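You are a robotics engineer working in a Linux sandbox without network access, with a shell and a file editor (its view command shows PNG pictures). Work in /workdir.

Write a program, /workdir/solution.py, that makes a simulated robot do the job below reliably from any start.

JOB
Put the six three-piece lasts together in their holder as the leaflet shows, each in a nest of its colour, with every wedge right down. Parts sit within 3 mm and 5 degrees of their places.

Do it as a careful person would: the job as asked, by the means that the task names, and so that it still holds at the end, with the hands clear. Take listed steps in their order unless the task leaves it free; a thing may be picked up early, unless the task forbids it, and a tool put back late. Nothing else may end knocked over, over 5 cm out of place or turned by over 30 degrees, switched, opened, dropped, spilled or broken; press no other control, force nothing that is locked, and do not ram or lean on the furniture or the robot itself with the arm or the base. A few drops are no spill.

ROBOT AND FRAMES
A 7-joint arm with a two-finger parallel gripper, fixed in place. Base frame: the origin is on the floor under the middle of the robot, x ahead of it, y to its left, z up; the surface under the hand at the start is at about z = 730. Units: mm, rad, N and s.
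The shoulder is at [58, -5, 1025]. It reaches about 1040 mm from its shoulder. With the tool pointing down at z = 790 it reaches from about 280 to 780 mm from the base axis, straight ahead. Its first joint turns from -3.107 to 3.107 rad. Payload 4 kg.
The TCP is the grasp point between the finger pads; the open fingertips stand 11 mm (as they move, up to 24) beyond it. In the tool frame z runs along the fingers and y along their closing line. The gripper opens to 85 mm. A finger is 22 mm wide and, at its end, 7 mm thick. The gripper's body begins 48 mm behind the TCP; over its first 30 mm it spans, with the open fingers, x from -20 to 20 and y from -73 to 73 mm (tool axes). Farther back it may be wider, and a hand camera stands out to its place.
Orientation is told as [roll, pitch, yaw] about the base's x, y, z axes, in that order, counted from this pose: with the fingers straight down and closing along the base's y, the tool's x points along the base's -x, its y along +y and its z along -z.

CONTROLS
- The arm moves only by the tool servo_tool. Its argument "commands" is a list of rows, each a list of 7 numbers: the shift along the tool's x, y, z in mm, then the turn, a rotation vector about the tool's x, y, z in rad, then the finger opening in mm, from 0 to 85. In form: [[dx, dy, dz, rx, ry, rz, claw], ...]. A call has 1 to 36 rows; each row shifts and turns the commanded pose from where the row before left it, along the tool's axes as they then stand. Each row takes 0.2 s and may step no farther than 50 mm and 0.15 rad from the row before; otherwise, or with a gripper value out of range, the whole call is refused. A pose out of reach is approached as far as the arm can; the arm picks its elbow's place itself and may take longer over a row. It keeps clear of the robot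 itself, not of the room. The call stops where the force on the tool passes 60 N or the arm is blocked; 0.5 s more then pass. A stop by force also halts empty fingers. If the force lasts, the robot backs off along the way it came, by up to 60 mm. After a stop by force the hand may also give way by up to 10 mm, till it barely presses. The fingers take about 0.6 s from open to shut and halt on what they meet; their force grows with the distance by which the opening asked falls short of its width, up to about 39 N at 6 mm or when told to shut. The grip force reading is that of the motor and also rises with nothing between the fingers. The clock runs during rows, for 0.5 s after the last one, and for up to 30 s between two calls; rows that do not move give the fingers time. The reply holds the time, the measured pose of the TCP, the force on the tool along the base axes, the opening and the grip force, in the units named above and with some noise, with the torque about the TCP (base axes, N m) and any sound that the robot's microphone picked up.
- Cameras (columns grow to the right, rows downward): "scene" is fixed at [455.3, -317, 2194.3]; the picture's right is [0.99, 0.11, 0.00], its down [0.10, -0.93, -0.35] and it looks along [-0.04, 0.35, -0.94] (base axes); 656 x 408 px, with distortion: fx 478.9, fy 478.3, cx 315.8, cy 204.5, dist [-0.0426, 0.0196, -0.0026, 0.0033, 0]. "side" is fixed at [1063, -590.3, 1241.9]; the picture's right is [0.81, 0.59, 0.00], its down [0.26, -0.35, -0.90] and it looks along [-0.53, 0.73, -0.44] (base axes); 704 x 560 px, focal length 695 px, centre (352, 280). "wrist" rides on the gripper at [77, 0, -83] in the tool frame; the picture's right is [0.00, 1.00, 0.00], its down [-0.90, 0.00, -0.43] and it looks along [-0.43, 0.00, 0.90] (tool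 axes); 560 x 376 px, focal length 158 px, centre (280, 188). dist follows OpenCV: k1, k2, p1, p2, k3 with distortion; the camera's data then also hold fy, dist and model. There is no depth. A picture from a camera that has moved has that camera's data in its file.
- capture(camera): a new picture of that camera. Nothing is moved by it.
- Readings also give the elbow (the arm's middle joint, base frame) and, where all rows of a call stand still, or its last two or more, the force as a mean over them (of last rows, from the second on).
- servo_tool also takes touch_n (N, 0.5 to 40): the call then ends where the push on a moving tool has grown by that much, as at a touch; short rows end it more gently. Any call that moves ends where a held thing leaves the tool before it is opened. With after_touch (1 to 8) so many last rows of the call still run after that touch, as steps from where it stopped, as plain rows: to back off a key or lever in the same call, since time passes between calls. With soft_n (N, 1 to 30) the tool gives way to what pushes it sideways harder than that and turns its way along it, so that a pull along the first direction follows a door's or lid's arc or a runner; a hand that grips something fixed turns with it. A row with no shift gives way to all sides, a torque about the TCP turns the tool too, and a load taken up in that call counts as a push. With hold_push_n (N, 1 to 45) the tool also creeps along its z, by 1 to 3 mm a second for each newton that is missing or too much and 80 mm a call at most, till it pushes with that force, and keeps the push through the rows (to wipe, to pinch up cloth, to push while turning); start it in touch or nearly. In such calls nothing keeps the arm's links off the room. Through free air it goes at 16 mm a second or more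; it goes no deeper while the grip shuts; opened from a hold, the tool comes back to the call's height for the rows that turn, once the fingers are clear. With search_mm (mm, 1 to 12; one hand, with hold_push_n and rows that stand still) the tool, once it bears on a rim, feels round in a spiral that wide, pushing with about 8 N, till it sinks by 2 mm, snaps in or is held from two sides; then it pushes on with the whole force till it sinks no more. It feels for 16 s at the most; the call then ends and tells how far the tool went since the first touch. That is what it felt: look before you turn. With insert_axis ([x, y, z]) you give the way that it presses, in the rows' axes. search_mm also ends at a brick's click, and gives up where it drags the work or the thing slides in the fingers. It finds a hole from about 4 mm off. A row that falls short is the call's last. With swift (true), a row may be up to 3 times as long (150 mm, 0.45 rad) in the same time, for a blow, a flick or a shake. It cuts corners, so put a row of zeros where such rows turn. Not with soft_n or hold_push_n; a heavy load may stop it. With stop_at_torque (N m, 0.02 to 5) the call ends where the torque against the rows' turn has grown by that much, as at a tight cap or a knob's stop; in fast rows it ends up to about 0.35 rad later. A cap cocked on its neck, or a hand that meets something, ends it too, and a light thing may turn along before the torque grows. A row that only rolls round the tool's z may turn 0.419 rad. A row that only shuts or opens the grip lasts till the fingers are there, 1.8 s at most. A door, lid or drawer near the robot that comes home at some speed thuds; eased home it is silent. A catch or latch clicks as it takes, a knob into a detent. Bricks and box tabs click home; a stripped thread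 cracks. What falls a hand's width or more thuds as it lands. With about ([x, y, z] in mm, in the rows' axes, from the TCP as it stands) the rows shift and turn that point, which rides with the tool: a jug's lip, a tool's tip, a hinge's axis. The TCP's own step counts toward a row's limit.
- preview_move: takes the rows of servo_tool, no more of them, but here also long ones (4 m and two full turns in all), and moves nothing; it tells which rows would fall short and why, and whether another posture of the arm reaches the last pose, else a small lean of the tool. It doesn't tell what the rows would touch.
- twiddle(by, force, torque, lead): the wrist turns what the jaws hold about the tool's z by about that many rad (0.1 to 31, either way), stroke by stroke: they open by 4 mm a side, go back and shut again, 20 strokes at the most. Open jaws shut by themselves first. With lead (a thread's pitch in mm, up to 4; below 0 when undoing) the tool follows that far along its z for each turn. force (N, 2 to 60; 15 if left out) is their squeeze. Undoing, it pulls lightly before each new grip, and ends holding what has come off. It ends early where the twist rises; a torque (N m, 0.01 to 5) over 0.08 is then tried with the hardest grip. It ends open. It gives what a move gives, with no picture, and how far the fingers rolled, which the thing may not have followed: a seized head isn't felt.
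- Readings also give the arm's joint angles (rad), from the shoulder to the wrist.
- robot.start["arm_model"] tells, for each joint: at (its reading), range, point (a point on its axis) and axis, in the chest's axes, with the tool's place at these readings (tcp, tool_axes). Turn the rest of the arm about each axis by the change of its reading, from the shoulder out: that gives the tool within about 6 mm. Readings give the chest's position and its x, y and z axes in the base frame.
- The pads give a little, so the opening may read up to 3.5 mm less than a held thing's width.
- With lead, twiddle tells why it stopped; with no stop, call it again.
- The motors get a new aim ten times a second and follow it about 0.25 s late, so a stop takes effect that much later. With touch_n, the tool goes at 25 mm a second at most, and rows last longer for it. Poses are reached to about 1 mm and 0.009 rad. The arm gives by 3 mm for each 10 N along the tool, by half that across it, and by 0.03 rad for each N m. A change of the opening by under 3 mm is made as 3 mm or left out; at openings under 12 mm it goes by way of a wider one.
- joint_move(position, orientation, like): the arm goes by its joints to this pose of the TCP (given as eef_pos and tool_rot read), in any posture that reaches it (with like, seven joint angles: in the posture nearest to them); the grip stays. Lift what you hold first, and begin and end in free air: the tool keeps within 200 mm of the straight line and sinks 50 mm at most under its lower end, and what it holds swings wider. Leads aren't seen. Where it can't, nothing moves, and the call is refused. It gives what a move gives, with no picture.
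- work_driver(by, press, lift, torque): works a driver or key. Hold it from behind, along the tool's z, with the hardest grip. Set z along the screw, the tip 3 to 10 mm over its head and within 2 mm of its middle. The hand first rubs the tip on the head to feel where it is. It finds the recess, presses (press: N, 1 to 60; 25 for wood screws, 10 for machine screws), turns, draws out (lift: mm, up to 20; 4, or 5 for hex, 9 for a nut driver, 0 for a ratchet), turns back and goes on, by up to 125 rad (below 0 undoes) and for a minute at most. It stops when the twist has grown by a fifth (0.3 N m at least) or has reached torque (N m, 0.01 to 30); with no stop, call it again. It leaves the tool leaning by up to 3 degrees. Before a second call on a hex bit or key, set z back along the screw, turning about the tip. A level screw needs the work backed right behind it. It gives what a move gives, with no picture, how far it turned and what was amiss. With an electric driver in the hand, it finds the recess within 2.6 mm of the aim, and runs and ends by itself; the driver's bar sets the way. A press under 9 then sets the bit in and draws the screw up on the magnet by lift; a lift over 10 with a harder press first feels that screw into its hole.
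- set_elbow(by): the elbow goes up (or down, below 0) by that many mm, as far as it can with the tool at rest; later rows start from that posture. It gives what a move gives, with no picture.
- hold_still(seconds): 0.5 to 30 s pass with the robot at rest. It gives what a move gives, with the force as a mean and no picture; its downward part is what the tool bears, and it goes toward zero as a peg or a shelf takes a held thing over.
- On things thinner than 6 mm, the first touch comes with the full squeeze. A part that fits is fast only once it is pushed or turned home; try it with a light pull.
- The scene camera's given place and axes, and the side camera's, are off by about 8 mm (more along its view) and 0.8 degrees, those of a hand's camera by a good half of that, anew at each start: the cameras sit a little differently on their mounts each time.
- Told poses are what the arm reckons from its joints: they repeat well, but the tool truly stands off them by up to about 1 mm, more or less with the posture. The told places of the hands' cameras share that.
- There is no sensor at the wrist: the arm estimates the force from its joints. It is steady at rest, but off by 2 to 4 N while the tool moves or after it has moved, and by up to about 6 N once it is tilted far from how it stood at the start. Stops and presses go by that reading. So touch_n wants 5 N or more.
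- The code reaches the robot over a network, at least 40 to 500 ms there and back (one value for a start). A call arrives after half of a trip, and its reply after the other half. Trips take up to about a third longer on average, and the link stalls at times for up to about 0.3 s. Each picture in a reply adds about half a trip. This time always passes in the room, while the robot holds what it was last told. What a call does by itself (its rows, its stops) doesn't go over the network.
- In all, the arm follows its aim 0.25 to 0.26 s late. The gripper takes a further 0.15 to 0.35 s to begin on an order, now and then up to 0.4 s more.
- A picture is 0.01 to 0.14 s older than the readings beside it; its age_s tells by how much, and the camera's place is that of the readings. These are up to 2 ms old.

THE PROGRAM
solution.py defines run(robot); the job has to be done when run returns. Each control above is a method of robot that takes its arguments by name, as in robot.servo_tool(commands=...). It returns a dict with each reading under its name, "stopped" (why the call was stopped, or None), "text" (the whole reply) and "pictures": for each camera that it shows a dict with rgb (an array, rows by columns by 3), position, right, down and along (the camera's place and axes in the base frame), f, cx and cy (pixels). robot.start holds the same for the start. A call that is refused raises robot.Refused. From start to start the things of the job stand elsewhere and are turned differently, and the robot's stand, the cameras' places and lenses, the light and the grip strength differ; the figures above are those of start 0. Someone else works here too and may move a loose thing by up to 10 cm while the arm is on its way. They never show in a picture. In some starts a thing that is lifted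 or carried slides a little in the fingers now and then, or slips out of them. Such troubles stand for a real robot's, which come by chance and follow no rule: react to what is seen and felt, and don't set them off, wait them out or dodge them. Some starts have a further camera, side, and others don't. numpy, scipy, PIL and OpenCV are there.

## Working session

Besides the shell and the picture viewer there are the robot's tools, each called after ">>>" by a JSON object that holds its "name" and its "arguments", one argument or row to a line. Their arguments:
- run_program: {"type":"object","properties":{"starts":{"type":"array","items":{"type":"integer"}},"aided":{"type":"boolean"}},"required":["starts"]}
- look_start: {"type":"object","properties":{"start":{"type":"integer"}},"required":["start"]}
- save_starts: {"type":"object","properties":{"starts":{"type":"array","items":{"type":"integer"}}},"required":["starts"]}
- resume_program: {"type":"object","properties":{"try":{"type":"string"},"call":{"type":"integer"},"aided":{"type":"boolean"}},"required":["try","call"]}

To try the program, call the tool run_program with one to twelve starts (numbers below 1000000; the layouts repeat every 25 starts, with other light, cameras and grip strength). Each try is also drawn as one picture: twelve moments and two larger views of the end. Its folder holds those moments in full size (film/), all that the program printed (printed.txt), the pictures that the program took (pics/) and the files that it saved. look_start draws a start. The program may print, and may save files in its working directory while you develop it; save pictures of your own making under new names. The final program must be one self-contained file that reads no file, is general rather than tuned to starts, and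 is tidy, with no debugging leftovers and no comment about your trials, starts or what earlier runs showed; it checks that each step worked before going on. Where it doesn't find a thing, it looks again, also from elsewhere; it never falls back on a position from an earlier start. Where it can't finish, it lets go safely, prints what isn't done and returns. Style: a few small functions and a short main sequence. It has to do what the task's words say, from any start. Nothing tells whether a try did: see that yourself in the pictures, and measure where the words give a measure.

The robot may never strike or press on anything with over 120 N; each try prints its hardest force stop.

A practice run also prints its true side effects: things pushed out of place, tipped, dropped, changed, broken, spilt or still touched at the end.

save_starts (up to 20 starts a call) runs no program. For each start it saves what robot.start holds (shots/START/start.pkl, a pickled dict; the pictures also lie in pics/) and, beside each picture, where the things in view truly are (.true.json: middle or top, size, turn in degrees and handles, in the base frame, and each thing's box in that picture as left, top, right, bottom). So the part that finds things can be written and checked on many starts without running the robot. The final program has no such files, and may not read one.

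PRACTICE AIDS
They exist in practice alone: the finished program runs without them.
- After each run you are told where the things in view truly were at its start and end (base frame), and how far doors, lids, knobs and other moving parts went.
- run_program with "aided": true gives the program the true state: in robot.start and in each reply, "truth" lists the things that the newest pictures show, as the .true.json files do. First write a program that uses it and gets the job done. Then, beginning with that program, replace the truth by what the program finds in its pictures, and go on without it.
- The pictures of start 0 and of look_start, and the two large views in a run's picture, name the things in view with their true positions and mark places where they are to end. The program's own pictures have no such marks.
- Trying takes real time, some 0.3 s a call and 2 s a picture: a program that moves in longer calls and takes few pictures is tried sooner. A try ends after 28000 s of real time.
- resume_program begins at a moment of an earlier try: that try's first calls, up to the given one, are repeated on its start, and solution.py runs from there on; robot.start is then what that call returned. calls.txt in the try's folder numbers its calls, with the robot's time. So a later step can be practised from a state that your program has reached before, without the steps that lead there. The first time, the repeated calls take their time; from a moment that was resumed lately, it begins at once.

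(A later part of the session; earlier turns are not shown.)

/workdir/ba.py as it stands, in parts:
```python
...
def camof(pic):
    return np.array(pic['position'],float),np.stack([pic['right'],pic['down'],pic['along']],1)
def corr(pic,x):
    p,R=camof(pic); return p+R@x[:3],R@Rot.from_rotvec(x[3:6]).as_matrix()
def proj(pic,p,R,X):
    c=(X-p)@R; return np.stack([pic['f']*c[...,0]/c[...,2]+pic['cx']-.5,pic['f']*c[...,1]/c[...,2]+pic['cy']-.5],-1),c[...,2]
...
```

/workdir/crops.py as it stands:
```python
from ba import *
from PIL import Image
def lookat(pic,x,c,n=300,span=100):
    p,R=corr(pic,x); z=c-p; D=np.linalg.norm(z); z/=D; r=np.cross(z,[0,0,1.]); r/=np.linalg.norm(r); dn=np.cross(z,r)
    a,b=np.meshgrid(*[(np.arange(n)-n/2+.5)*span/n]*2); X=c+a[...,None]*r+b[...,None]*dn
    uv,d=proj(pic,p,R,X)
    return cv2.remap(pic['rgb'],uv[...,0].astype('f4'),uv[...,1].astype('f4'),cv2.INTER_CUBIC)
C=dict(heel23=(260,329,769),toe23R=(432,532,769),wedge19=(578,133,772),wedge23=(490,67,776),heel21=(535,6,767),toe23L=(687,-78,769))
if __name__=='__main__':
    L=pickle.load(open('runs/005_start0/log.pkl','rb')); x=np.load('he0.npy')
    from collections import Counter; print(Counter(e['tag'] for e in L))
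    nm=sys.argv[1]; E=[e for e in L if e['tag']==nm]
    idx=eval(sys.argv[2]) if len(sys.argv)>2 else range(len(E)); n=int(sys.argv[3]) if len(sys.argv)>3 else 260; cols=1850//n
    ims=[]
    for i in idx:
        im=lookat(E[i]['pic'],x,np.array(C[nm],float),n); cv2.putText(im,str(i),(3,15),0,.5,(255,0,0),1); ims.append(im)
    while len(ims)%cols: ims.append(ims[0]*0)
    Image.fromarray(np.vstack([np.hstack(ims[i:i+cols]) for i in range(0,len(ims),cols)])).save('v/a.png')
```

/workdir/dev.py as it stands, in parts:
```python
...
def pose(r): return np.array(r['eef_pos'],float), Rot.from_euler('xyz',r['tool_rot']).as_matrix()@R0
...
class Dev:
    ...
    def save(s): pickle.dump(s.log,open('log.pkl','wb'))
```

View /workdir/v/b.png

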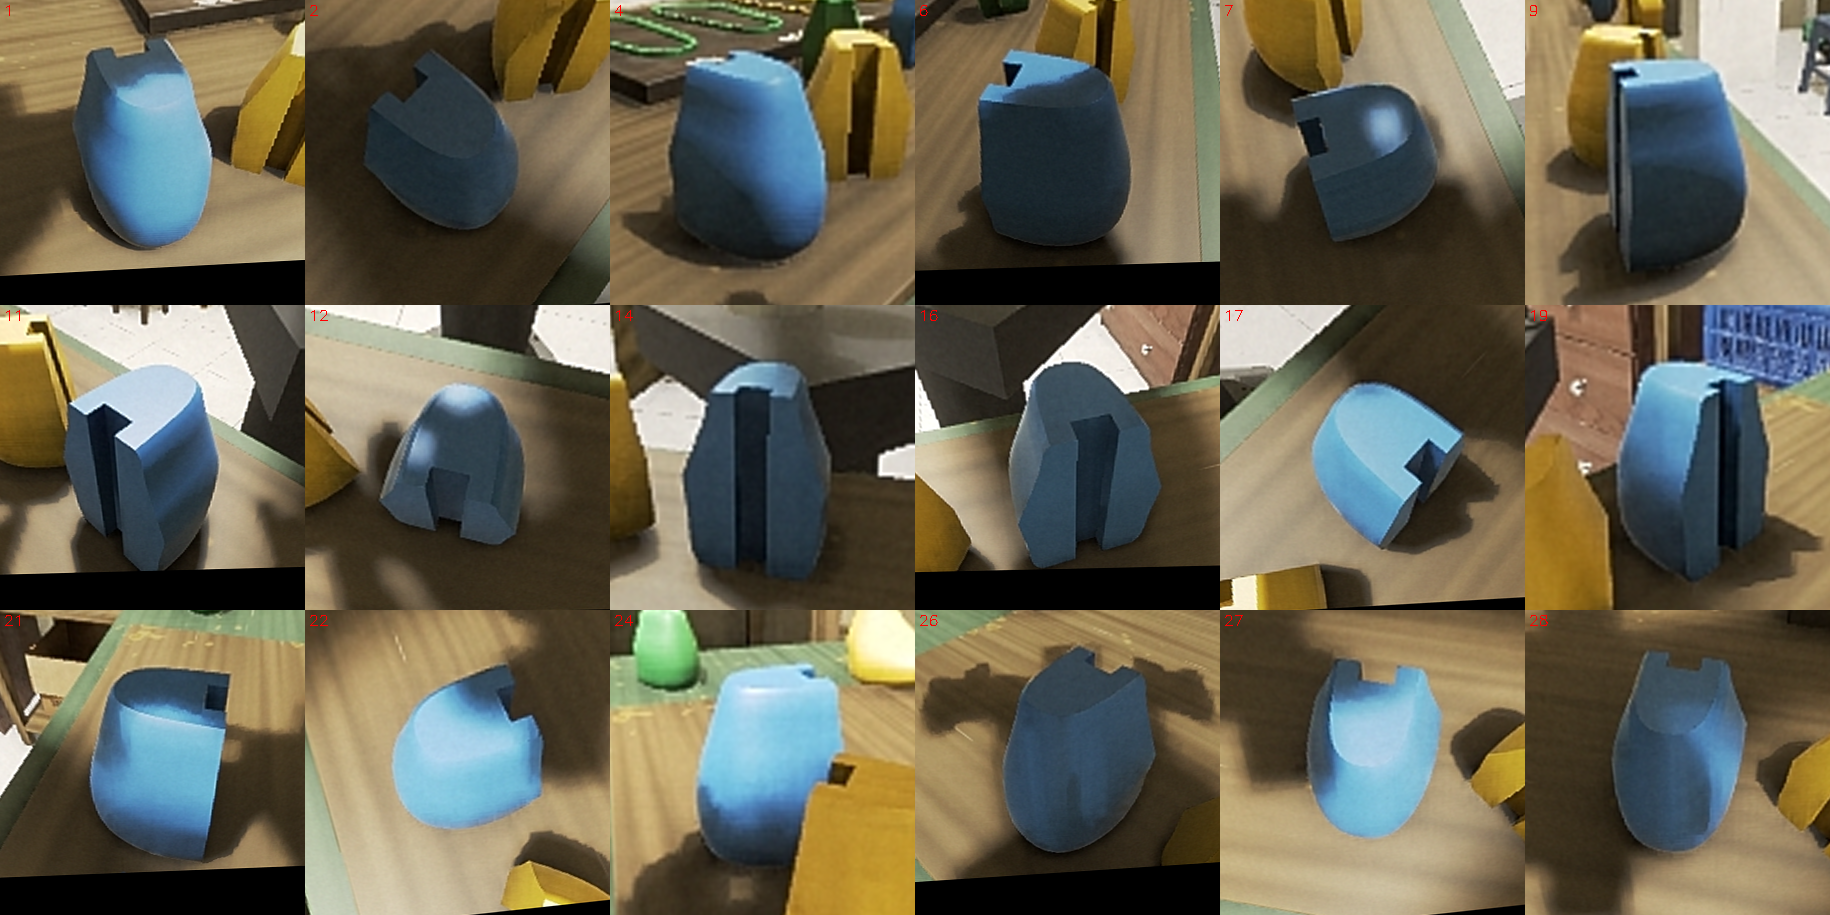

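View /workdir/v/c.png

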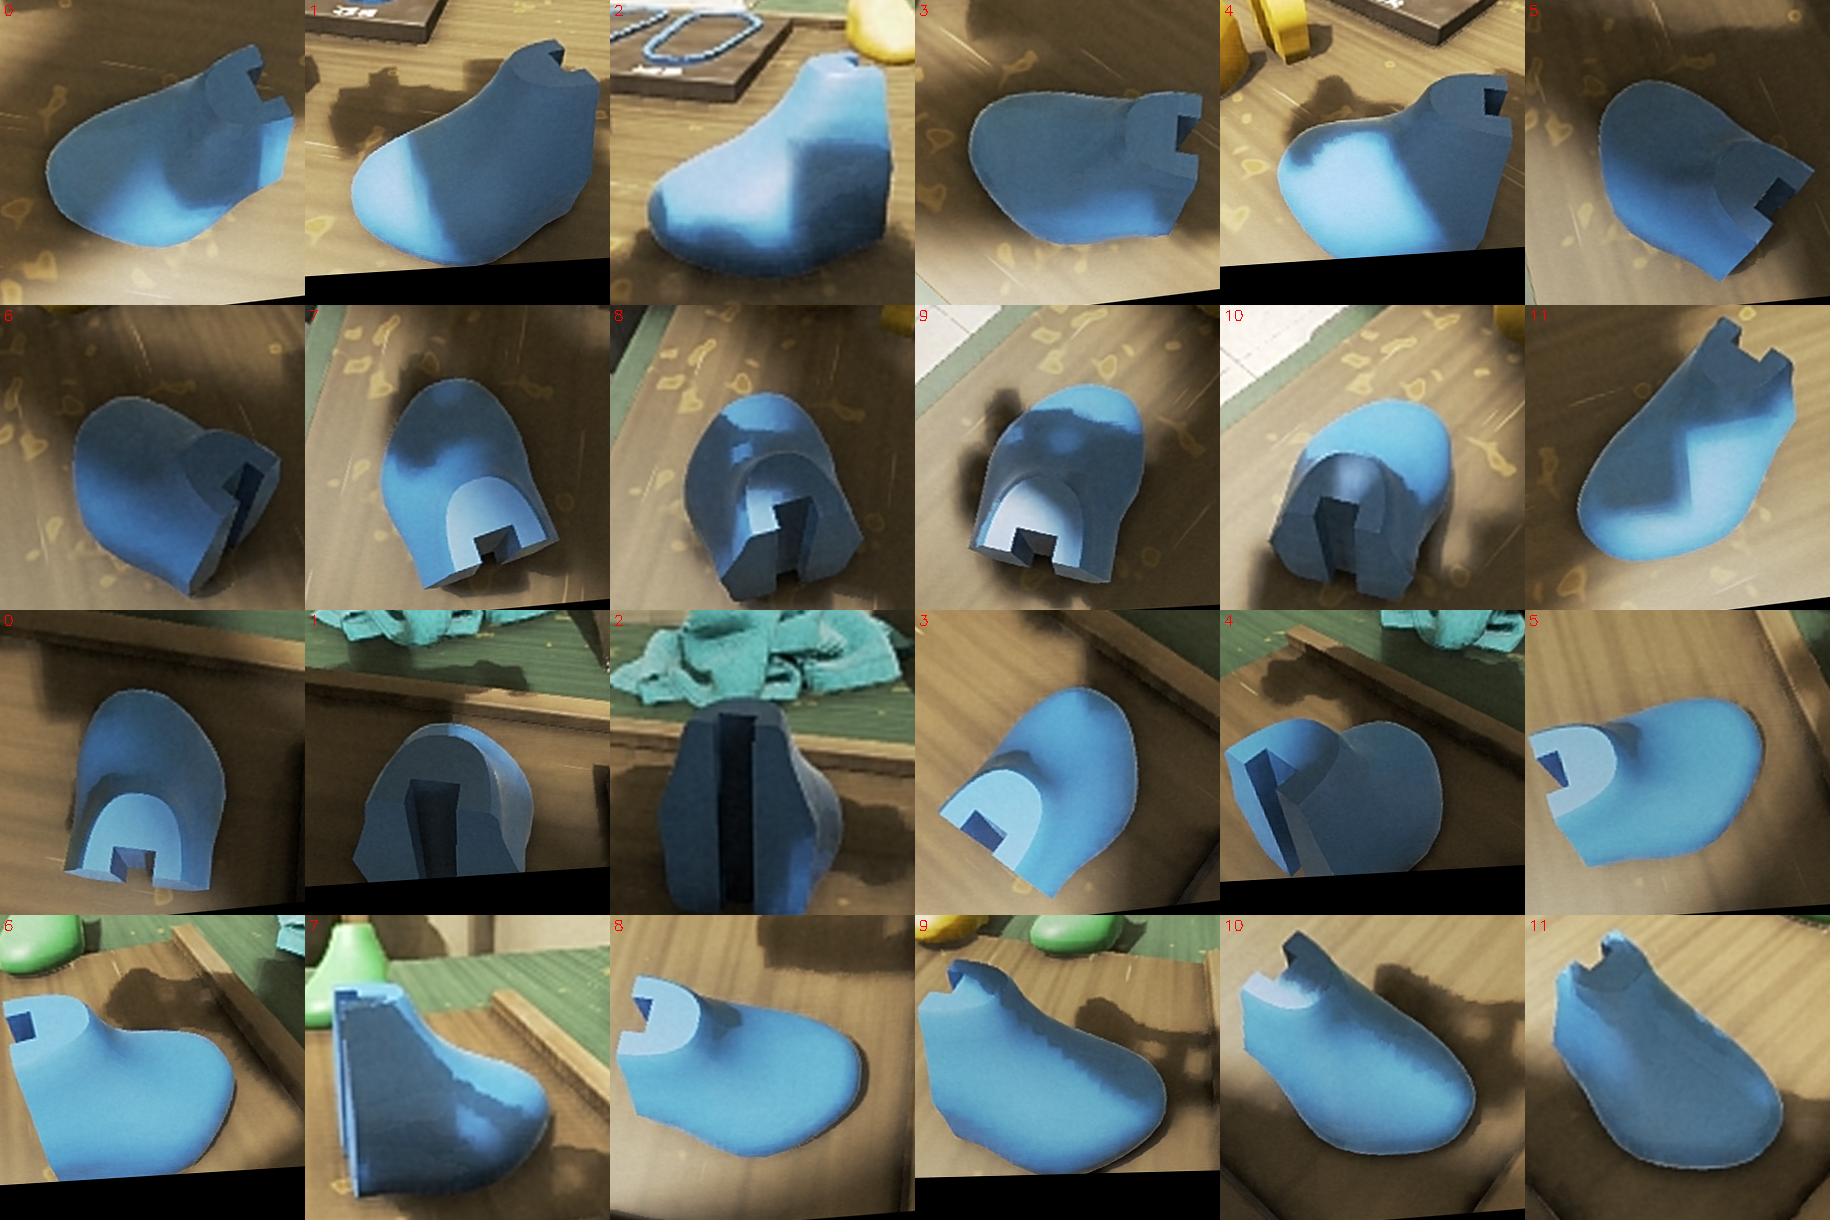

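```bash
cd /workdir
cat > o2.py <<'E'
from ba import *
from PIL import Image
best={0:[],1:[]}
for s in range(25):
    d=pickle.load(open(f'shots/{s}/start.pkl','rb')); p,R=pose(d); pic=d['pictures']['side']; c,Rc=camof(pic)
    v=R.T@(p-R[:,2]*70-c); D=np.linalg.norm(v); v/=D
    uv,_=proj(pic,c,Rc,p-R[:,2]*180)
    if uv[1]>0 and 0<uv[0]<700:
        best[0].append((-abs(v[1]),s,D)); best[1].append((-abs(v[0]),s,D))
ims=[]
for ax in (0,1):
    print(sorted(best[ax])[:3])
    for _,s,_ in sorted(best[ax])[:2]:
        d=pickle.load(open(f'shots/{s}/start.pkl','rb')); p,R=pose(d); pic=d['pictures']['side']; c,Rc=camof(pic)
        a,b=np.meshgrid(np.arange(-110,110,.5),np.arange(-220,40,.5))
        X=p+a[...,None]*R[:,ax]+b[...,None]*R[:,2]; uv,_=proj(pic,c,Rc,X)
        im=cv2.remap(pic['rgb'],uv[...,0].astype('f4'),uv[...,1].astype('f4'),cv2.INTER_CUBIC); im=(255*(im/255)**.6).astype('u1')
        for t in range(-100,101,20): im[::4,(t+110)*2]=(255,0,0) if t else (0,0,255)
        for t in range(-200,40,20): im[(t+220)*2,::4]=(255,0,0) if t else (0,0,255)
        ims.append(im)
Image.fromarray(np.hstack(ims)).save('v/a.png')
E
python3 o2.py
```

```text
[(np.float64(-0.9997635821777524), 3, np.float64(848.4168844607478)), (np.float64(-0.9863121230638023), 14, np.float64(1510.9821375515992)), (np.float64(-0.955211135807564), 16, np.float64(1311.362322692033))]
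[(np.float64(-0.8783566069119462), 6, np.float64(1174.5798823409161)), (np.float64(-0.8669596224408065), 22, np.float64(1212.2830998442028)), (np.float64(-0.8484880383362331), 4, np.float64(1210.128018021234))]
```

View /workdir/v/a.png

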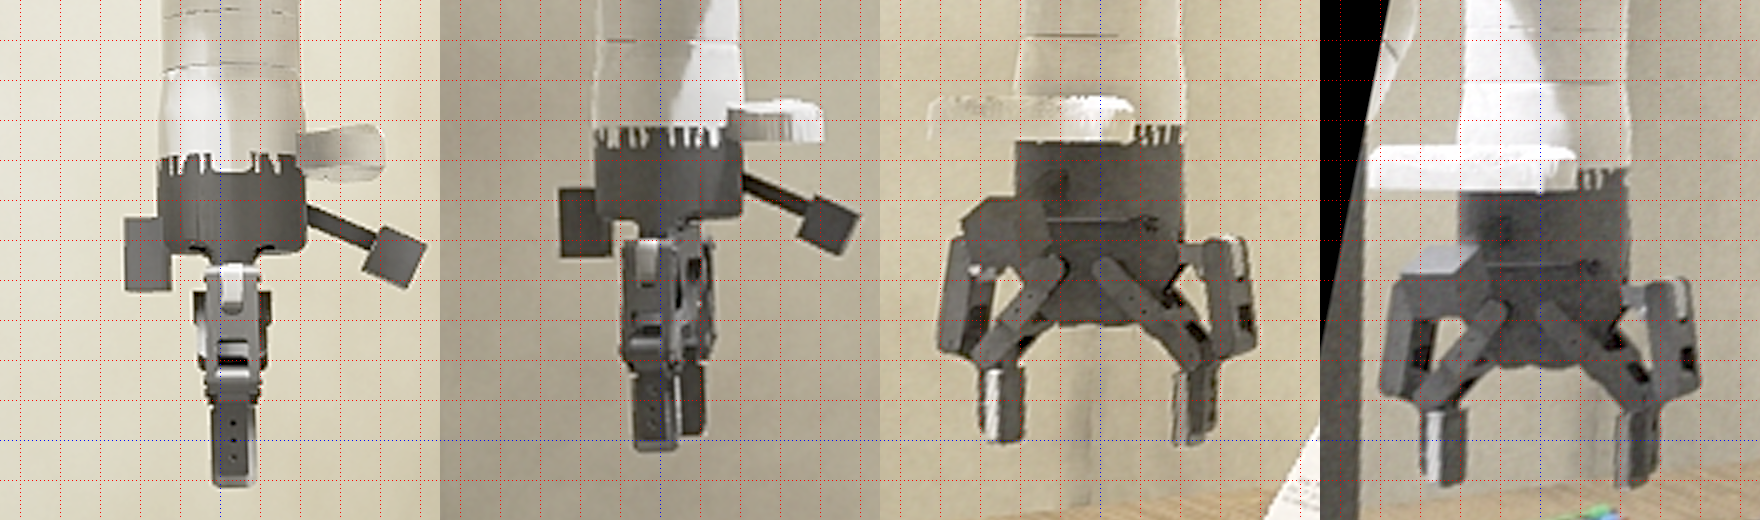

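```bash
cd /workdir
cat > o3.py <<'E'
from ba import *
from PIL import Image
L=pickle.load(open('runs/005_start0/log.pkl','rb')); x=np.load('he0.npy')
def plane(tag,i,c,yaw,o,u,v,n=(450,600),res=.125):
    pic=[e for e in L if e['tag']==tag][i]['pic']; p,R=corr(pic,x); Rz=Rot.from_euler('z',yaw,degrees=True).as_matrix()
    a,b=np.meshgrid((np.arange(n[0])-n[0]/2)*res,70-np.arange(n[1])*res)
    X=np.array([*c,739])+(np.array(o)+a[...,None]*np.array(u)+b[...,None]*np.array(v))@Rz.T
    uv,_=proj(pic,p,R,X); im=cv2.remap(pic['rgb'],uv[...,0].astype('f4'),uv[...,1].astype('f4'),cv2.INTER_CUBIC)
    im=(255*np.clip(im/np.percentile(im[200:500,150:300],98),0,1)**.8).astype('u1')
    for t in range(-20,21,10): im[::8,int(t/res+n[0]/2)]=(255,0,0)
    for t in range(0,70,10): im[int((70-t)/res),::8]=(255,0,0)
    return im
k=.055
ims=[plane('heel23',16,(260,329),-45,(0,22,0),(1,0,0),(0,-k,1)),plane('heel23',14,(260,329),-45,(0,22,0),(1,0,0),(0,-k,1)),
plane('wedge19',11,(578,133),179,(0,6.5,0),(1,0,0),(0,k,1)),plane('wedge19',9,(578,133),179,(0,6.5,0),(1,0,0),(0,k,1))]
Image.fromarray(np.hstack(ims)).save('v/a.png')
E
python3 o3.py
```

```text
(no output)
```

View /workdir/v/a.png

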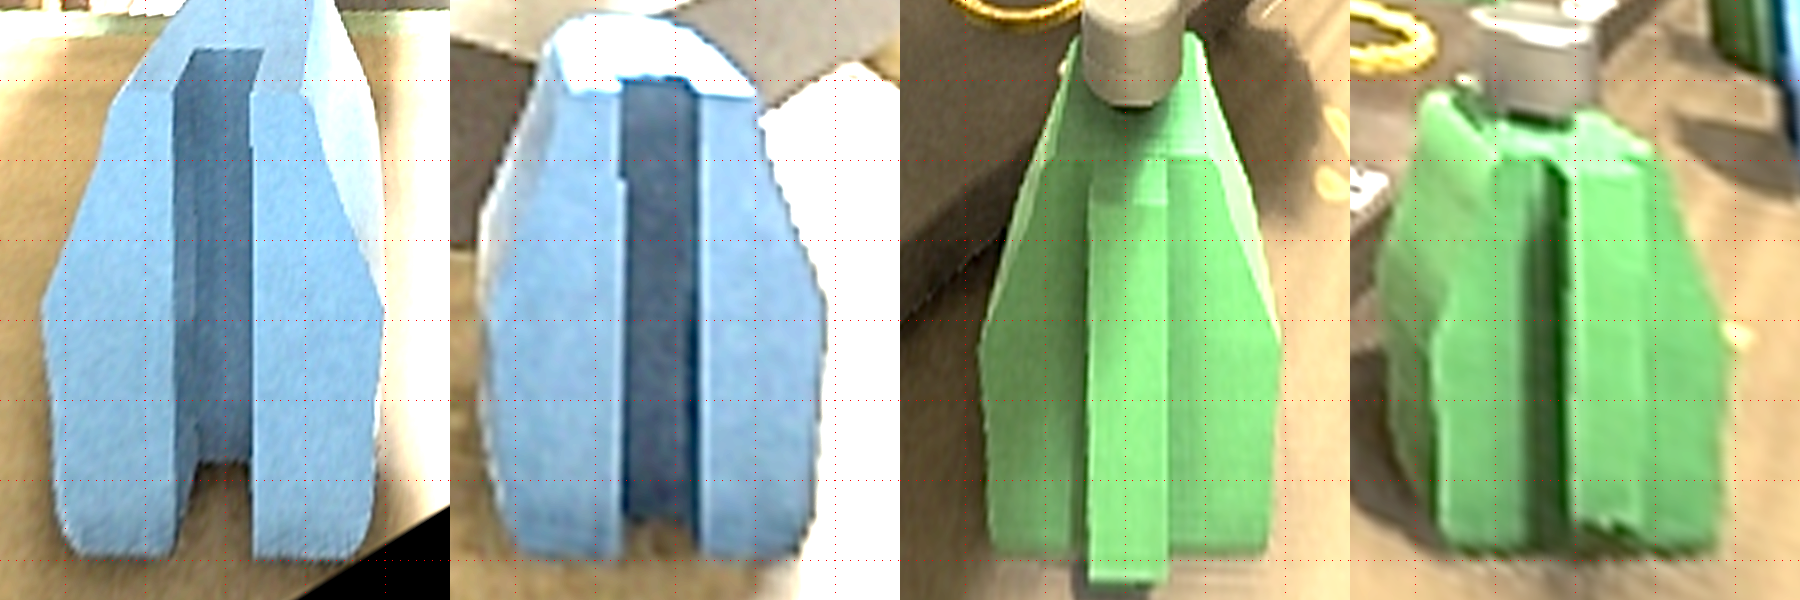

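```bash
cd /workdir; cat > geo.py <<'E'
import numpy as np, cv2
from scipy.spatial.transform import Rotation as Rot
def unit(v): return v/(np.linalg.norm(v,axis=-1,keepdims=True)+1e-12)
def frame(p=(0,0,0),R=np.eye(3)):
    T=np.eye(4);T[:3,:3]=R;T[:3,3]=p;return T
def rz(d): return Rot.from_euler('z',d,degrees=True).as_matrix()
def carry(T,P): return P@T[:3,:3].T+T[:3,3]
inv=np.linalg.inv
class Mesh:
    def __init__(s,V,F):
        s.V,s.F=np.asarray(V,float),np.asarray(F)
        t=s.V[s.F]; s.N=unit(np.cross(t[:,1]-t[:,0],t[:,2]-t[:,0]))
        own={(f[i],f[(i+1)%3]):k for k,f in enumerate(s.F.tolist()) for i in range(3)}
        pairs=[(a,b,k,own[b,a]) for (a,b),k in own.items() if a<b]
        pairs=np.array(pairs); s.E,s.EF=pairs[:,:2],pairs[:,2:]
        s.sharp=(s.N[s.EF[:,0]]*s.N[s.EF[:,1]]).sum(1)<0.7
def loft(rings,cap):
    rings=np.asarray(rings); k,m=rings.shape[:2]; F=[]
    for i in range(k-1):
        for j in range(m):
            a,b=i*m+j,i*m+(j+1)%m
            F+=[(a,b,b+m),(a,b+m,a+m)] if j<m//2 else [(a,b,a+m),(b,b+m,a+m)]
    F+=[(a,c,b) for a,b,c in cap]+[tuple(v+(k-1)*m for v in f) for f in cap]
    return rings.reshape(-1,3),F
def first_hit(rays,tris):
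    """depth (in ray lengths) & index of first front triangle; camera at origin"""
    n=np.cross(tris[:,1]-tris[:,0],tris[:,2]-tris[:,0]); d=(n*tris[:,0]).sum(1); idx=np.flatnonzero(d<0)
    t=tris[idx]; e=np.cross(t,t[:,[1,2,0]])
    inside=(rays@e[:,0].T<=0)&(rays@e[:,1].T<=0)&(rays@e[:,2].T<=0)
    z=np.where(inside,d[idx]/np.minimum(rays@n[idx].T,-1e-12),np.inf); k=z.argmin(1)
    return z[np.arange(len(rays)),k],idx[k]
def contour(mesh,M,f,gap=2.5):
    """samples on silhouette/crease edges. M: part->camera. returns edge idx, frac, cam pts, 2d normal, kind(0 outer,1 inner), weight"""
    V=carry(M,mesh.V); front=((mesh.N@M[:3,:3].T)*V[mesh.F[:,0]]).sum(1)<0
    fa,fb=front[mesh.EF[:,0]],front[mesh.EF[:,1]]
    ei=np.flatnonzero((fa!=fb)|(mesh.sharp&fa&fb)); A,B=V[mesh.E[ei,0]],V[mesh.E[ei,1]]
    d=B[:,:2]/B[:,2:]-A[:,:2]/A[:,2:]; ln=np.linalg.norm(d,axis=1)*f; n=np.ceil(ln/gap+1e-9).astype(int)
    k=np.repeat(np.arange(len(ei)),n); fr=(np.arange(len(k))-np.repeat(np.cumsum(n)-n,n)+.5)/n[k]
    P=A[k]+(B-A)[k]*fr[:,None]; nr=(unit(d)[:,::-1]*[-1,1]*np.where(fa[ei],1,-1)[:,None])[k]
    ray=P/P[:,2:]; off=np.c_[nr,np.zeros(len(nr))]/f; tris=V[mesh.F]
    z,_=first_hit(np.r_[ray+off*.02,ray+off*2.5],tris); m=len(P)
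    vis=z[:m]>P[:,2]-1; outer=np.isinf(z[m:])&np.isinf(z[:m]); inner=np.isfinite(z[:m])&np.isfinite(z[m:])
    ok=vis&(outer|inner)
    return ei[k][ok],fr[ok],P[ok],nr[ok],inner[ok],(ln/n/gap)[k][ok]
E
cat > fitshape.py <<'E'
from geo import *
import pickle,sys,ba
from scipy.interpolate import CubicSpline
from scipy.optimize import least_squares
from PIL import Image
L=pickle.load(open('runs/005_start0/log.pkl','rb')); X0=np.load('he0.npy')
H=59.3
def body(zs,tab,back,t0,slope,g,dp,sign,sub=2):
    # tab[k]: radii along rays that fan out from the middle of the cut face
    rings=[]; m=tab.shape[1]; a0=np.linspace(0,np.pi,m); a=np.linspace(0,np.pi,(m-1)*sub+1)
    for z,row,ln in zip(zs,tab,back):
        r=CubicSpline(a0,row)(a); y=t0+slope*z
        xy=np.r_[[(g,dp),(g,0)],np.c_[r*np.cos(a),r*ln*np.sin(a)],[(-g,0),(-g,dp)]]
        rings.append(np.c_[xy[:,0]*sign,(xy[:,1]+y)*sign,np.full(len(xy),z)])
    n=len(rings[0]); h=n//2
    cap=[(0,j,j+1) for j in range(1,h)]+[(0,h,n-1)]+[(n-1,j,j+1) for j in range(h,n-2)]
    return loft(rings,cap)
def measure(pic,uv,nr,inner,col,reach):
    s=np.arange(-reach-2,reach+2.01,.5); P=uv[:,None]+nr[:,None]*s[None,:,None]; t=nr[:,::-1]*[1,-1]
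    im=pic['rgb'].astype('f4'); I=0
    for o in (-1,0,1):
        Q=(P+o*t[:,None]).astype('f4'); I=I+cv2.remap(im,Q[...,0],Q[...,1],cv2.INTER_LINEAR)/3
    lg=np.log(I+10)
    feat={'b':lg[...,2]-.7*lg[...,0]-.3*lg[...,1],'g':lg[...,1]-.7*lg[...,0]-.3*lg[...,2]}[col]
    a,b=I[:,:-8],I[:,8:]; ss=s[4:-4]
    G=I[:,5:-3]-I[:,3:-5]
    sc_o=feat[:,2:-6]-feat[:,6:-2]; sc_i=np.abs(lg[:,6:-2].mean(2)-lg[:,2:-6].mean(2))
    sc=np.where(inner[:,None],sc_i,sc_o)*np.exp(-.5*(ss/(reach*1.0))**2); k=sc.argmax(1); r=np.arange(len(k))
    dirn=unit((b-a)[r,k]); g=(G*dirn[:,None]).sum(2); g2=np.where(np.abs(np.arange(len(ss))-k[:,None])<=2,g,-1e9); k2=np.clip(g2.argmax(1),1,len(ss)-2)
    wts=np.maximum(g-.3*g[r,k2][:,None],0)*(np.abs(np.arange(len(ss))-k2[:,None])<=2)+1e-9
    d=(wts*ss).sum(1)/wts.sum(1)
    conf=np.where(inner,np.clip((sc[r,k]-.05)/.15,0,1),np.clip((sc[r,k]-.15)/.2,0,1))
    conf*=(uv[:,0]>4)&(uv[:,0]<555)&(uv[:,1]>4)&(uv[:,1]<371)
    return d,conf
def cam(pic,q):
    p,R=ba.corr(pic,X0); return frame(p+q[:3],Rot.from_rotvec(q[3:]).as_matrix()@R)
def fit(build,p0,reg,inst,col,iters=(5,4,3,2,2,1.5,1.5,1.5)):
    """inst: list of (tag,x,y,yaw,mirror). params: shape, poses(3), per view shift(3)"""
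    views=[(i,e['pic']) for i,t in enumerate(inst) for e in L if e['tag']==t[0]]
    ns=len(p0); p=np.r_[p0,np.ravel([t[1:4] for t in inst]),np.zeros(3*len(views))]; nv=ns+3*len(inst)
    def verts(p,i):
        V=np.array(build(p[:ns],i)[0]); x,y,a=p[ns+3*i:ns+3*i+3]
        if inst[i][4]: V=V*[-1,1,1]
        return carry(frame((x,y,739),rz(a)),V)
    for it,reach in enumerate(iters):
        rows=[];rhs=[];st=[[],[]];dbg=[]
        JV=[np.stack([(verts(p+np.eye(len(p))[j]*1e-3,i)-verts(p,i))/1e-3 for j in range(nv)],-1) for i in range(len(inst))]
        for vi,(i,pic) in enumerate(views):
            F=np.array(build(p[:ns],i)[1]); mesh=Mesh(verts(p,i),F[:,::-1] if inst[i][4] else F)
            q=p[nv+3*vi:nv+3*vi+3]; C=cam(pic,np.r_[q,0,0,0]); f=pic['f']
            ei,fr,P,nr,inner,w=contour(mesh,inv(C),f,1.5); uv=P[:,:2]/P[:,2:]*f+[279.5,187.5]
            d,conf=measure(pic,uv,nr,inner,col,reach)
            g=(np.c_[nr,-(nr*P[:,:2]).sum(1)/P[:,2]]*f/P[:,2:])@C[:3,:3].T
            Jp=JV[i][mesh.E[ei,0]]*(1-fr)[:,None,None]+JV[i][mesh.E[ei,1]]*fr[:,None,None]
            J=np.zeros((len(d),len(p))); J[:,:nv]=np.einsum('ni,nij->nj',g,Jp); J[:,nv+3*vi:nv+3*vi+3]=-g
            ww=np.sqrt(w*conf/(1+(d/(reach*.3))**2)); rows.append(J*ww[:,None]); rhs.append(d*ww)
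            for kk in (0,1): st[kk]+=list(d[(inner==kk)&(conf>.5)])
            dbg.append((pic,uv,nr,d,conf,inner))
        r0=reg(p[:ns]); Jr=np.zeros((len(r0),len(p))); Jr[:,:ns]=np.stack([(reg(p[:ns]+np.eye(ns)[j]*1e-3)-r0)/1e-3 for j in range(ns)],1)
        Jq=np.eye(len(p))[nv:]*3
        A=np.vstack(rows+[Jr,Jq,np.eye(len(p))*.3]); b=np.concatenate(rhs+[-r0,-Jq@p,np.zeros(len(p))])
        p=p+np.linalg.solve(A.T@A,A.T@b)
        print(it,[(round(np.median(s),2),round(np.median(np.abs(s)),2),len(s)) for s in st])
    print('poses',np.round(p[ns:nv],2),'view shift rms',p[nv:].std().round(2))
    return p[:ns],dbg
def sheet(dbg,idx,n=300):
    ims=[]
    for i in idx:
        pic,uv,nr,d,conf,inner=dbg[i]; c=(uv.min(0)+uv.max(0))/2; s=n/((uv.max(0)-uv.min(0)).max()+12)
        im=cv2.warpAffine(pic['rgb'],np.array([[s,0,n/2-s*c[0]],[0,s,n/2-s*c[1]]]),(n,n),flags=cv2.INTER_CUBIC)
        for u,k in zip((uv-c)*s+n/2,inner): cv2.circle(im,tuple(np.round(u).astype(int).tolist()),0,(255,255,0) if k else (255,0,0),-1)
        ims.append(im)
    cols=1800//n
    while len(ims)%cols: ims.append(ims[0]*0)
    Image.fromarray(np.vstack([np.hstack(ims[i:i+cols]) for i in range(0,len(ims),cols)])).save('v/a.png')
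E
cat > fit_heel.py <<'E'
from fitshape import *
np.set_printoptions(precision=2,suppress=True,linewidth=170)
zs=np.array([0,2,5,12,21,30.5,40,50,56.5,H])
w0=np.interp(zs,[0,3,30.5,56.5,H],[18,19.5,21.6,12.8,11.8]); l0=np.interp(zs,[0,5,20,35,H],[38,42,43,40,31])
back=l0/w0
def build(p,i):
    t=p[:50].reshape(10,5); z=zs.copy(); z[-1]=p[53]; z[5]=p[54]; z[-2]=p[53]-2.8
    return body(z,np.c_[t,t[:,-2::-1]],back,6.,p[50],p[51],p[52],-1)
def d2(t,z): return np.diff(np.diff(t,axis=0)/np.diff(z)[:,None],axis=0)
def reg(p):
    t=p[:50].reshape(10,5); f=np.c_[t,t[:,-2]]; sc=np.sqrt(np.cos(np.arange(5)*np.pi/8)**2+(back[:,None]*np.sin(np.arange(5)*np.pi/8))**2)
    return np.r_[(d2(t*sc,zs)*np.array([1,1,3,5,1.5,5,5,2])[:,None]).ravel(),np.diff(f,2,axis=1).ravel()*.4]
p0=np.r_[np.repeat(w0,5),.05,4.9,7,H,30.5]
y=np.array([260,329])+rz(-45)[:2,:2]@[0,28]
p,dbg=fit(build,p0,reg,[('heel23',*y,-45,0)],'b')
print(p[:50].reshape(10,5),p[50:]*[100,1,1,1,1]); V=build(p,0)[0]; print(V.min(0),V.max(0),np.ptp(V,axis=0))
pickle.dump((p,build(p,0)),open('heel.pkl','wb')); sheet(dbg,[1,4,7,9,11,12,14,16,17,19,21,27])
E
python3 fit_heel.py
```

```text
0 [(np.float64(0.31), np.float64(1.45), 4688), (np.float64(1.0), np.float64(2.2), 3085)]
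1 [(np.float64(0.01), np.float64(0.43), 5650), (np.float64(0.27), np.float64(0.69), 3382)]
2 [(np.float64(-0.03), np.float64(0.18), 5655), (np.float64(0.03), np.float64(0.27), 3344)]
3 [(np.float64(-0.01), np.float64(0.14), 5583), (np.float64(0.02), np.float64(0.18), 3334)]
4 [(np.float64(-0.0), np.float64(0.13), 5595), (np.float64(0.01), np.float64(0.16), 3349)]
5 [(np.float64(-0.0), np.float64(0.13), 5495), (np.float64(0.01), np.float64(0.15), 3326)]
6 [(np.float64(-0.0), np.float64(0.13), 5495), (np.float64(0.01), np.float64(0.15), 3323)]
7 [(np.float64(-0.0), np.float64(0.13), 5491), (np.float64(0.01), np.float64(0.15), 3310)]
poses [278.51 349.61 -44.5 ] view shift rms 0.15
[[17.18 19.73 20.43 19.89 19.2 ]
 [18.71 21.36 21.85 20.56 19.93]
 [19.73 22.46 22.49 20.86 19.94]
 [20.21 23.11 23.3  21.63 20.67]
 [20.63 23.23 23.41 21.83 20.89]
 [21.66 22.99 23.71 22.14 21.32]
 [18.19 19.65 20.11 18.65 17.61]
 [14.35 15.94 16.27 15.33 14.52]
 [13.02 13.83 14.31 13.22 12.47]
 [11.19 11.68 12.56 11.76 11.26]] [ 4.73  4.9   5.75 58.68 31.39]
[-21.81 -50.05   0.  ] [21.81 -6.   58.68] [43.63 44.05 58.68]
```

View /workdir/v/a.png

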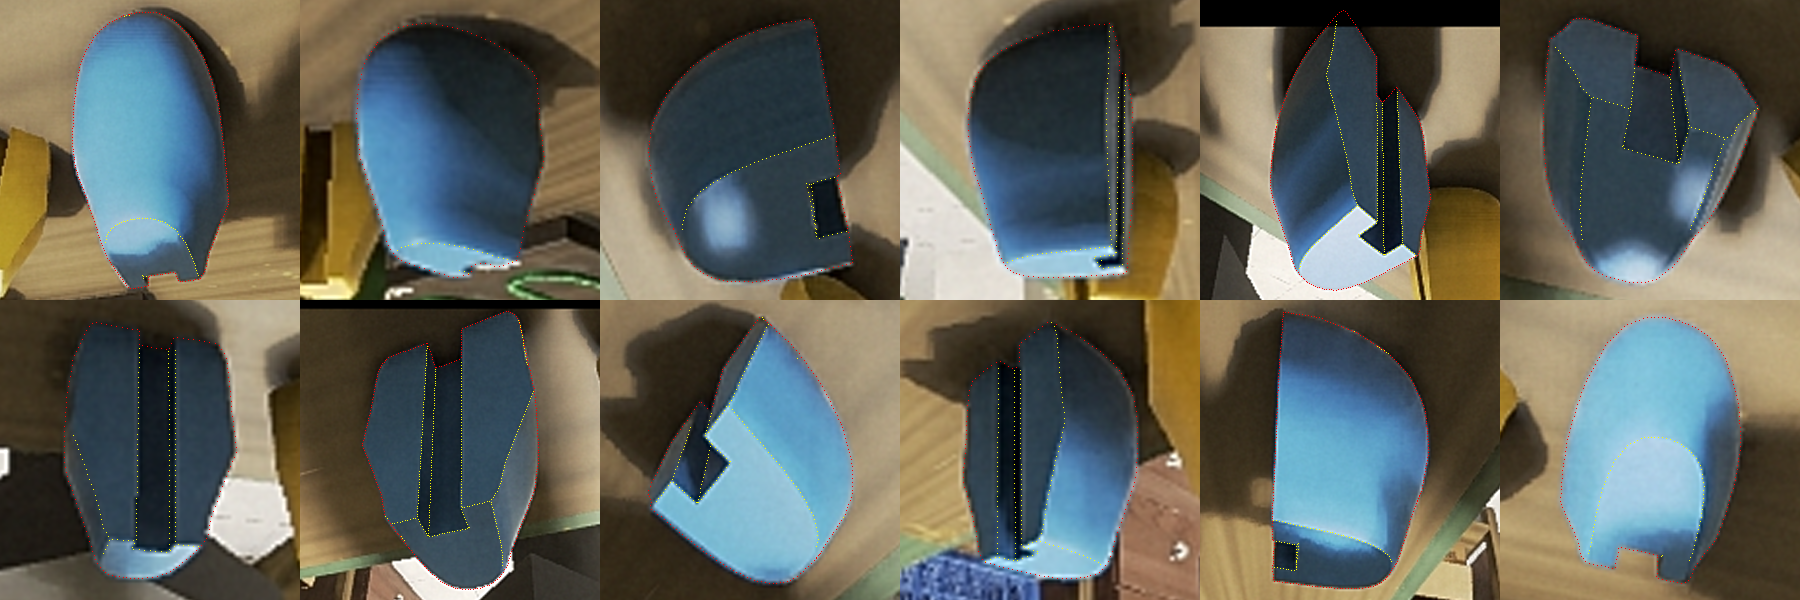

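```bash
cd /workdir
cat > fit_toe.py <<'E'
from fitshape import *
np.set_printoptions(precision=2,suppress=True,linewidth=170)
zs=np.array([0,2,5,10,16,23,31.4,37,43,50,56,58.7]); K=len(zs); M=13
w0=np.interp(zs,[0,3,31.4,56,58.7],[17.5,19.5,21.6,13,11.5]); l0=np.interp(zs,[0,2,5,12,23,31,43,58.7],[55,68,74,76,68,52,30,22])
back=l0/w0
def build(p,i):
    return body(zs,p[:K*M].reshape(K,M),back,6.,p[-3],p[-2],p[-1],1)
def d2(t,z): return np.diff(np.diff(t,axis=0)/np.diff(z)[:,None],axis=0)
ang=np.linspace(0,np.pi,M)
def reg(p):
    t=p[:K*M].reshape(K,M)
    return np.r_[(d2(t,zs)*np.array([1,1.5,3,5,5,2,4,4,4,2])[:,None]).ravel(),np.diff(t,3,axis=1).ravel()*.3,(t[:,0]-t[:,-1])*2,(t[:,0]-np.interp(zs,[0,2,5,12,21,31.4,40,50,56,58.7],[17.18,18.71,19.73,20.21,20.63,21.66,18.19,14.35,13.02,11.19]))*1]
t=np.repeat(w0,M).reshape(K,M)*(1+np.interp(zs,[0,5,20,40],[.25,.35,.3,.05])[:,None]*np.sin(2*ang)**2)
p0=np.r_[t.ravel(),.047,4.9,5.75]
a=np.array([687,-78])-rz(74)[:2,:2]@[0,44]; b=np.array([432,532])-rz(-42)[:2,:2]@[0,44]
p,dbg=fit(build,p0,reg,[('toe23R',*b,-42,0),('toe23L',*a,74,1)],'b',iters=(9,7,6,5,4,3,2,2,1.5,1.5,1.5))
print(p[:K*M].reshape(K,M),p[-3:]*[100,1,1]); V=build(p,0)[0]; print(V.min(0),V.max(0),np.ptp(V,axis=0))
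pickle.dump((p,build(p,0)),open('toe.pkl','wb')); sheet(dbg,[0,2,4,7,9,12,14,16,18,21,23,25])
E
python3 fit_toe.py
```

```text
0 [(np.float64(-0.45), np.float64(1.78), 5595), (np.float64(-0.95), np.float64(1.98), 3092)]
1 [(np.float64(-0.35), np.float64(0.7), 6520), (np.float64(-0.11), np.float64(0.93), 3866)]
2 [(np.float64(-0.25), np.float64(0.43), 6400), (np.float64(-0.09), np.float64(0.48), 3492)]
3 [(np.float64(-0.14), np.float64(0.32), 6315), (np.float64(-0.05), np.float64(0.33), 3289)]
4 [(np.float64(-0.08), np.float64(0.25), 6345), (np.float64(-0.03), np.float64(0.25), 3262)]
5 [(np.float64(-0.03), np.float64(0.22), 6270), (np.float64(-0.01), np.float64(0.2), 3224)]
6 [(np.float64(-0.02), np.float64(0.2), 6193), (np.float64(-0.02), np.float64(0.17), 3178)]
7 [(np.float64(-0.02), np.float64(0.19), 6146), (np.float64(-0.02), np.float64(0.15), 3173)]
8 [(np.float64(-0.01), np.float64(0.17), 6062), (np.float64(-0.02), np.float64(0.15), 3153)]
9 [(np.float64(-0.01), np.float64(0.16), 6034), (np.float64(-0.02), np.float64(0.14), 3186)]
10 [(np.float64(-0.0), np.float64(0.16), 6027), (np.float64(-0.02), np.float64(0.13), 3163)]
poses [401.99 499.14 -41.61 727.87 -90.36  74.24] view shift rms 0.24
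[[16.84 25.08 27.76 25.19 22.23 20.42 20.38 21.83 24.31 26.69 27.25 24.33 16.94]
 [18.55 26.76 26.69 23.29 21.15 20.22 20.27 21.23 23.68 26.79 28.41 26.07 18.57]
 [19.43 29.52 27.18 21.44 20.34 19.59 19.66 20.53 22.97 26.84 29.92 27.91 19.61]
 [19.64 29.77 27.17 22.93 20.72 19.67 19.66 20.58 22.91 26.97 30.97 28.88 19.87]
 [20.05 28.53 27.38 22.89 20.93 19.79 19.87 20.7  23.03 26.76 30.06 27.46 20.13]
 [20.87 25.08 25.91 22.66 20.49 19.48 19.47 20.11 21.81 24.53 27.12 24.81 20.84]
 [21.63 22.9  23.68 22.03 20.09 18.92 18.69 19.19 20.4  22.24 22.88 22.16 21.66]
 [19.43 19.95 20.21 19.8  18.59 17.58 17.51 18.2  19.24 20.19 20.54 19.66 19.39]
 [17.04 16.89 16.92 17.15 16.63 15.86 15.95 17.01 18.07 18.09 17.53 17.15 16.99]
 [14.3  14.21 14.76 14.97 14.13 13.79 13.65 14.05 14.7  15.08 15.01 14.77 14.33]
 [13.04 13.29 12.85 12.07 11.83 11.66 11.29 11.48 12.39 12.6  13.   13.08 12.96]
 [11.17 11.2  11.3  11.09 10.58 10.07  9.82 10.05 10.61 11.16 11.44 11.34 11.26]] [4.83 4.92 5.73]
[-28.5   6.    0. ] [28.76 81.45 58.7 ] [57.26 75.45 58.7 ]
```

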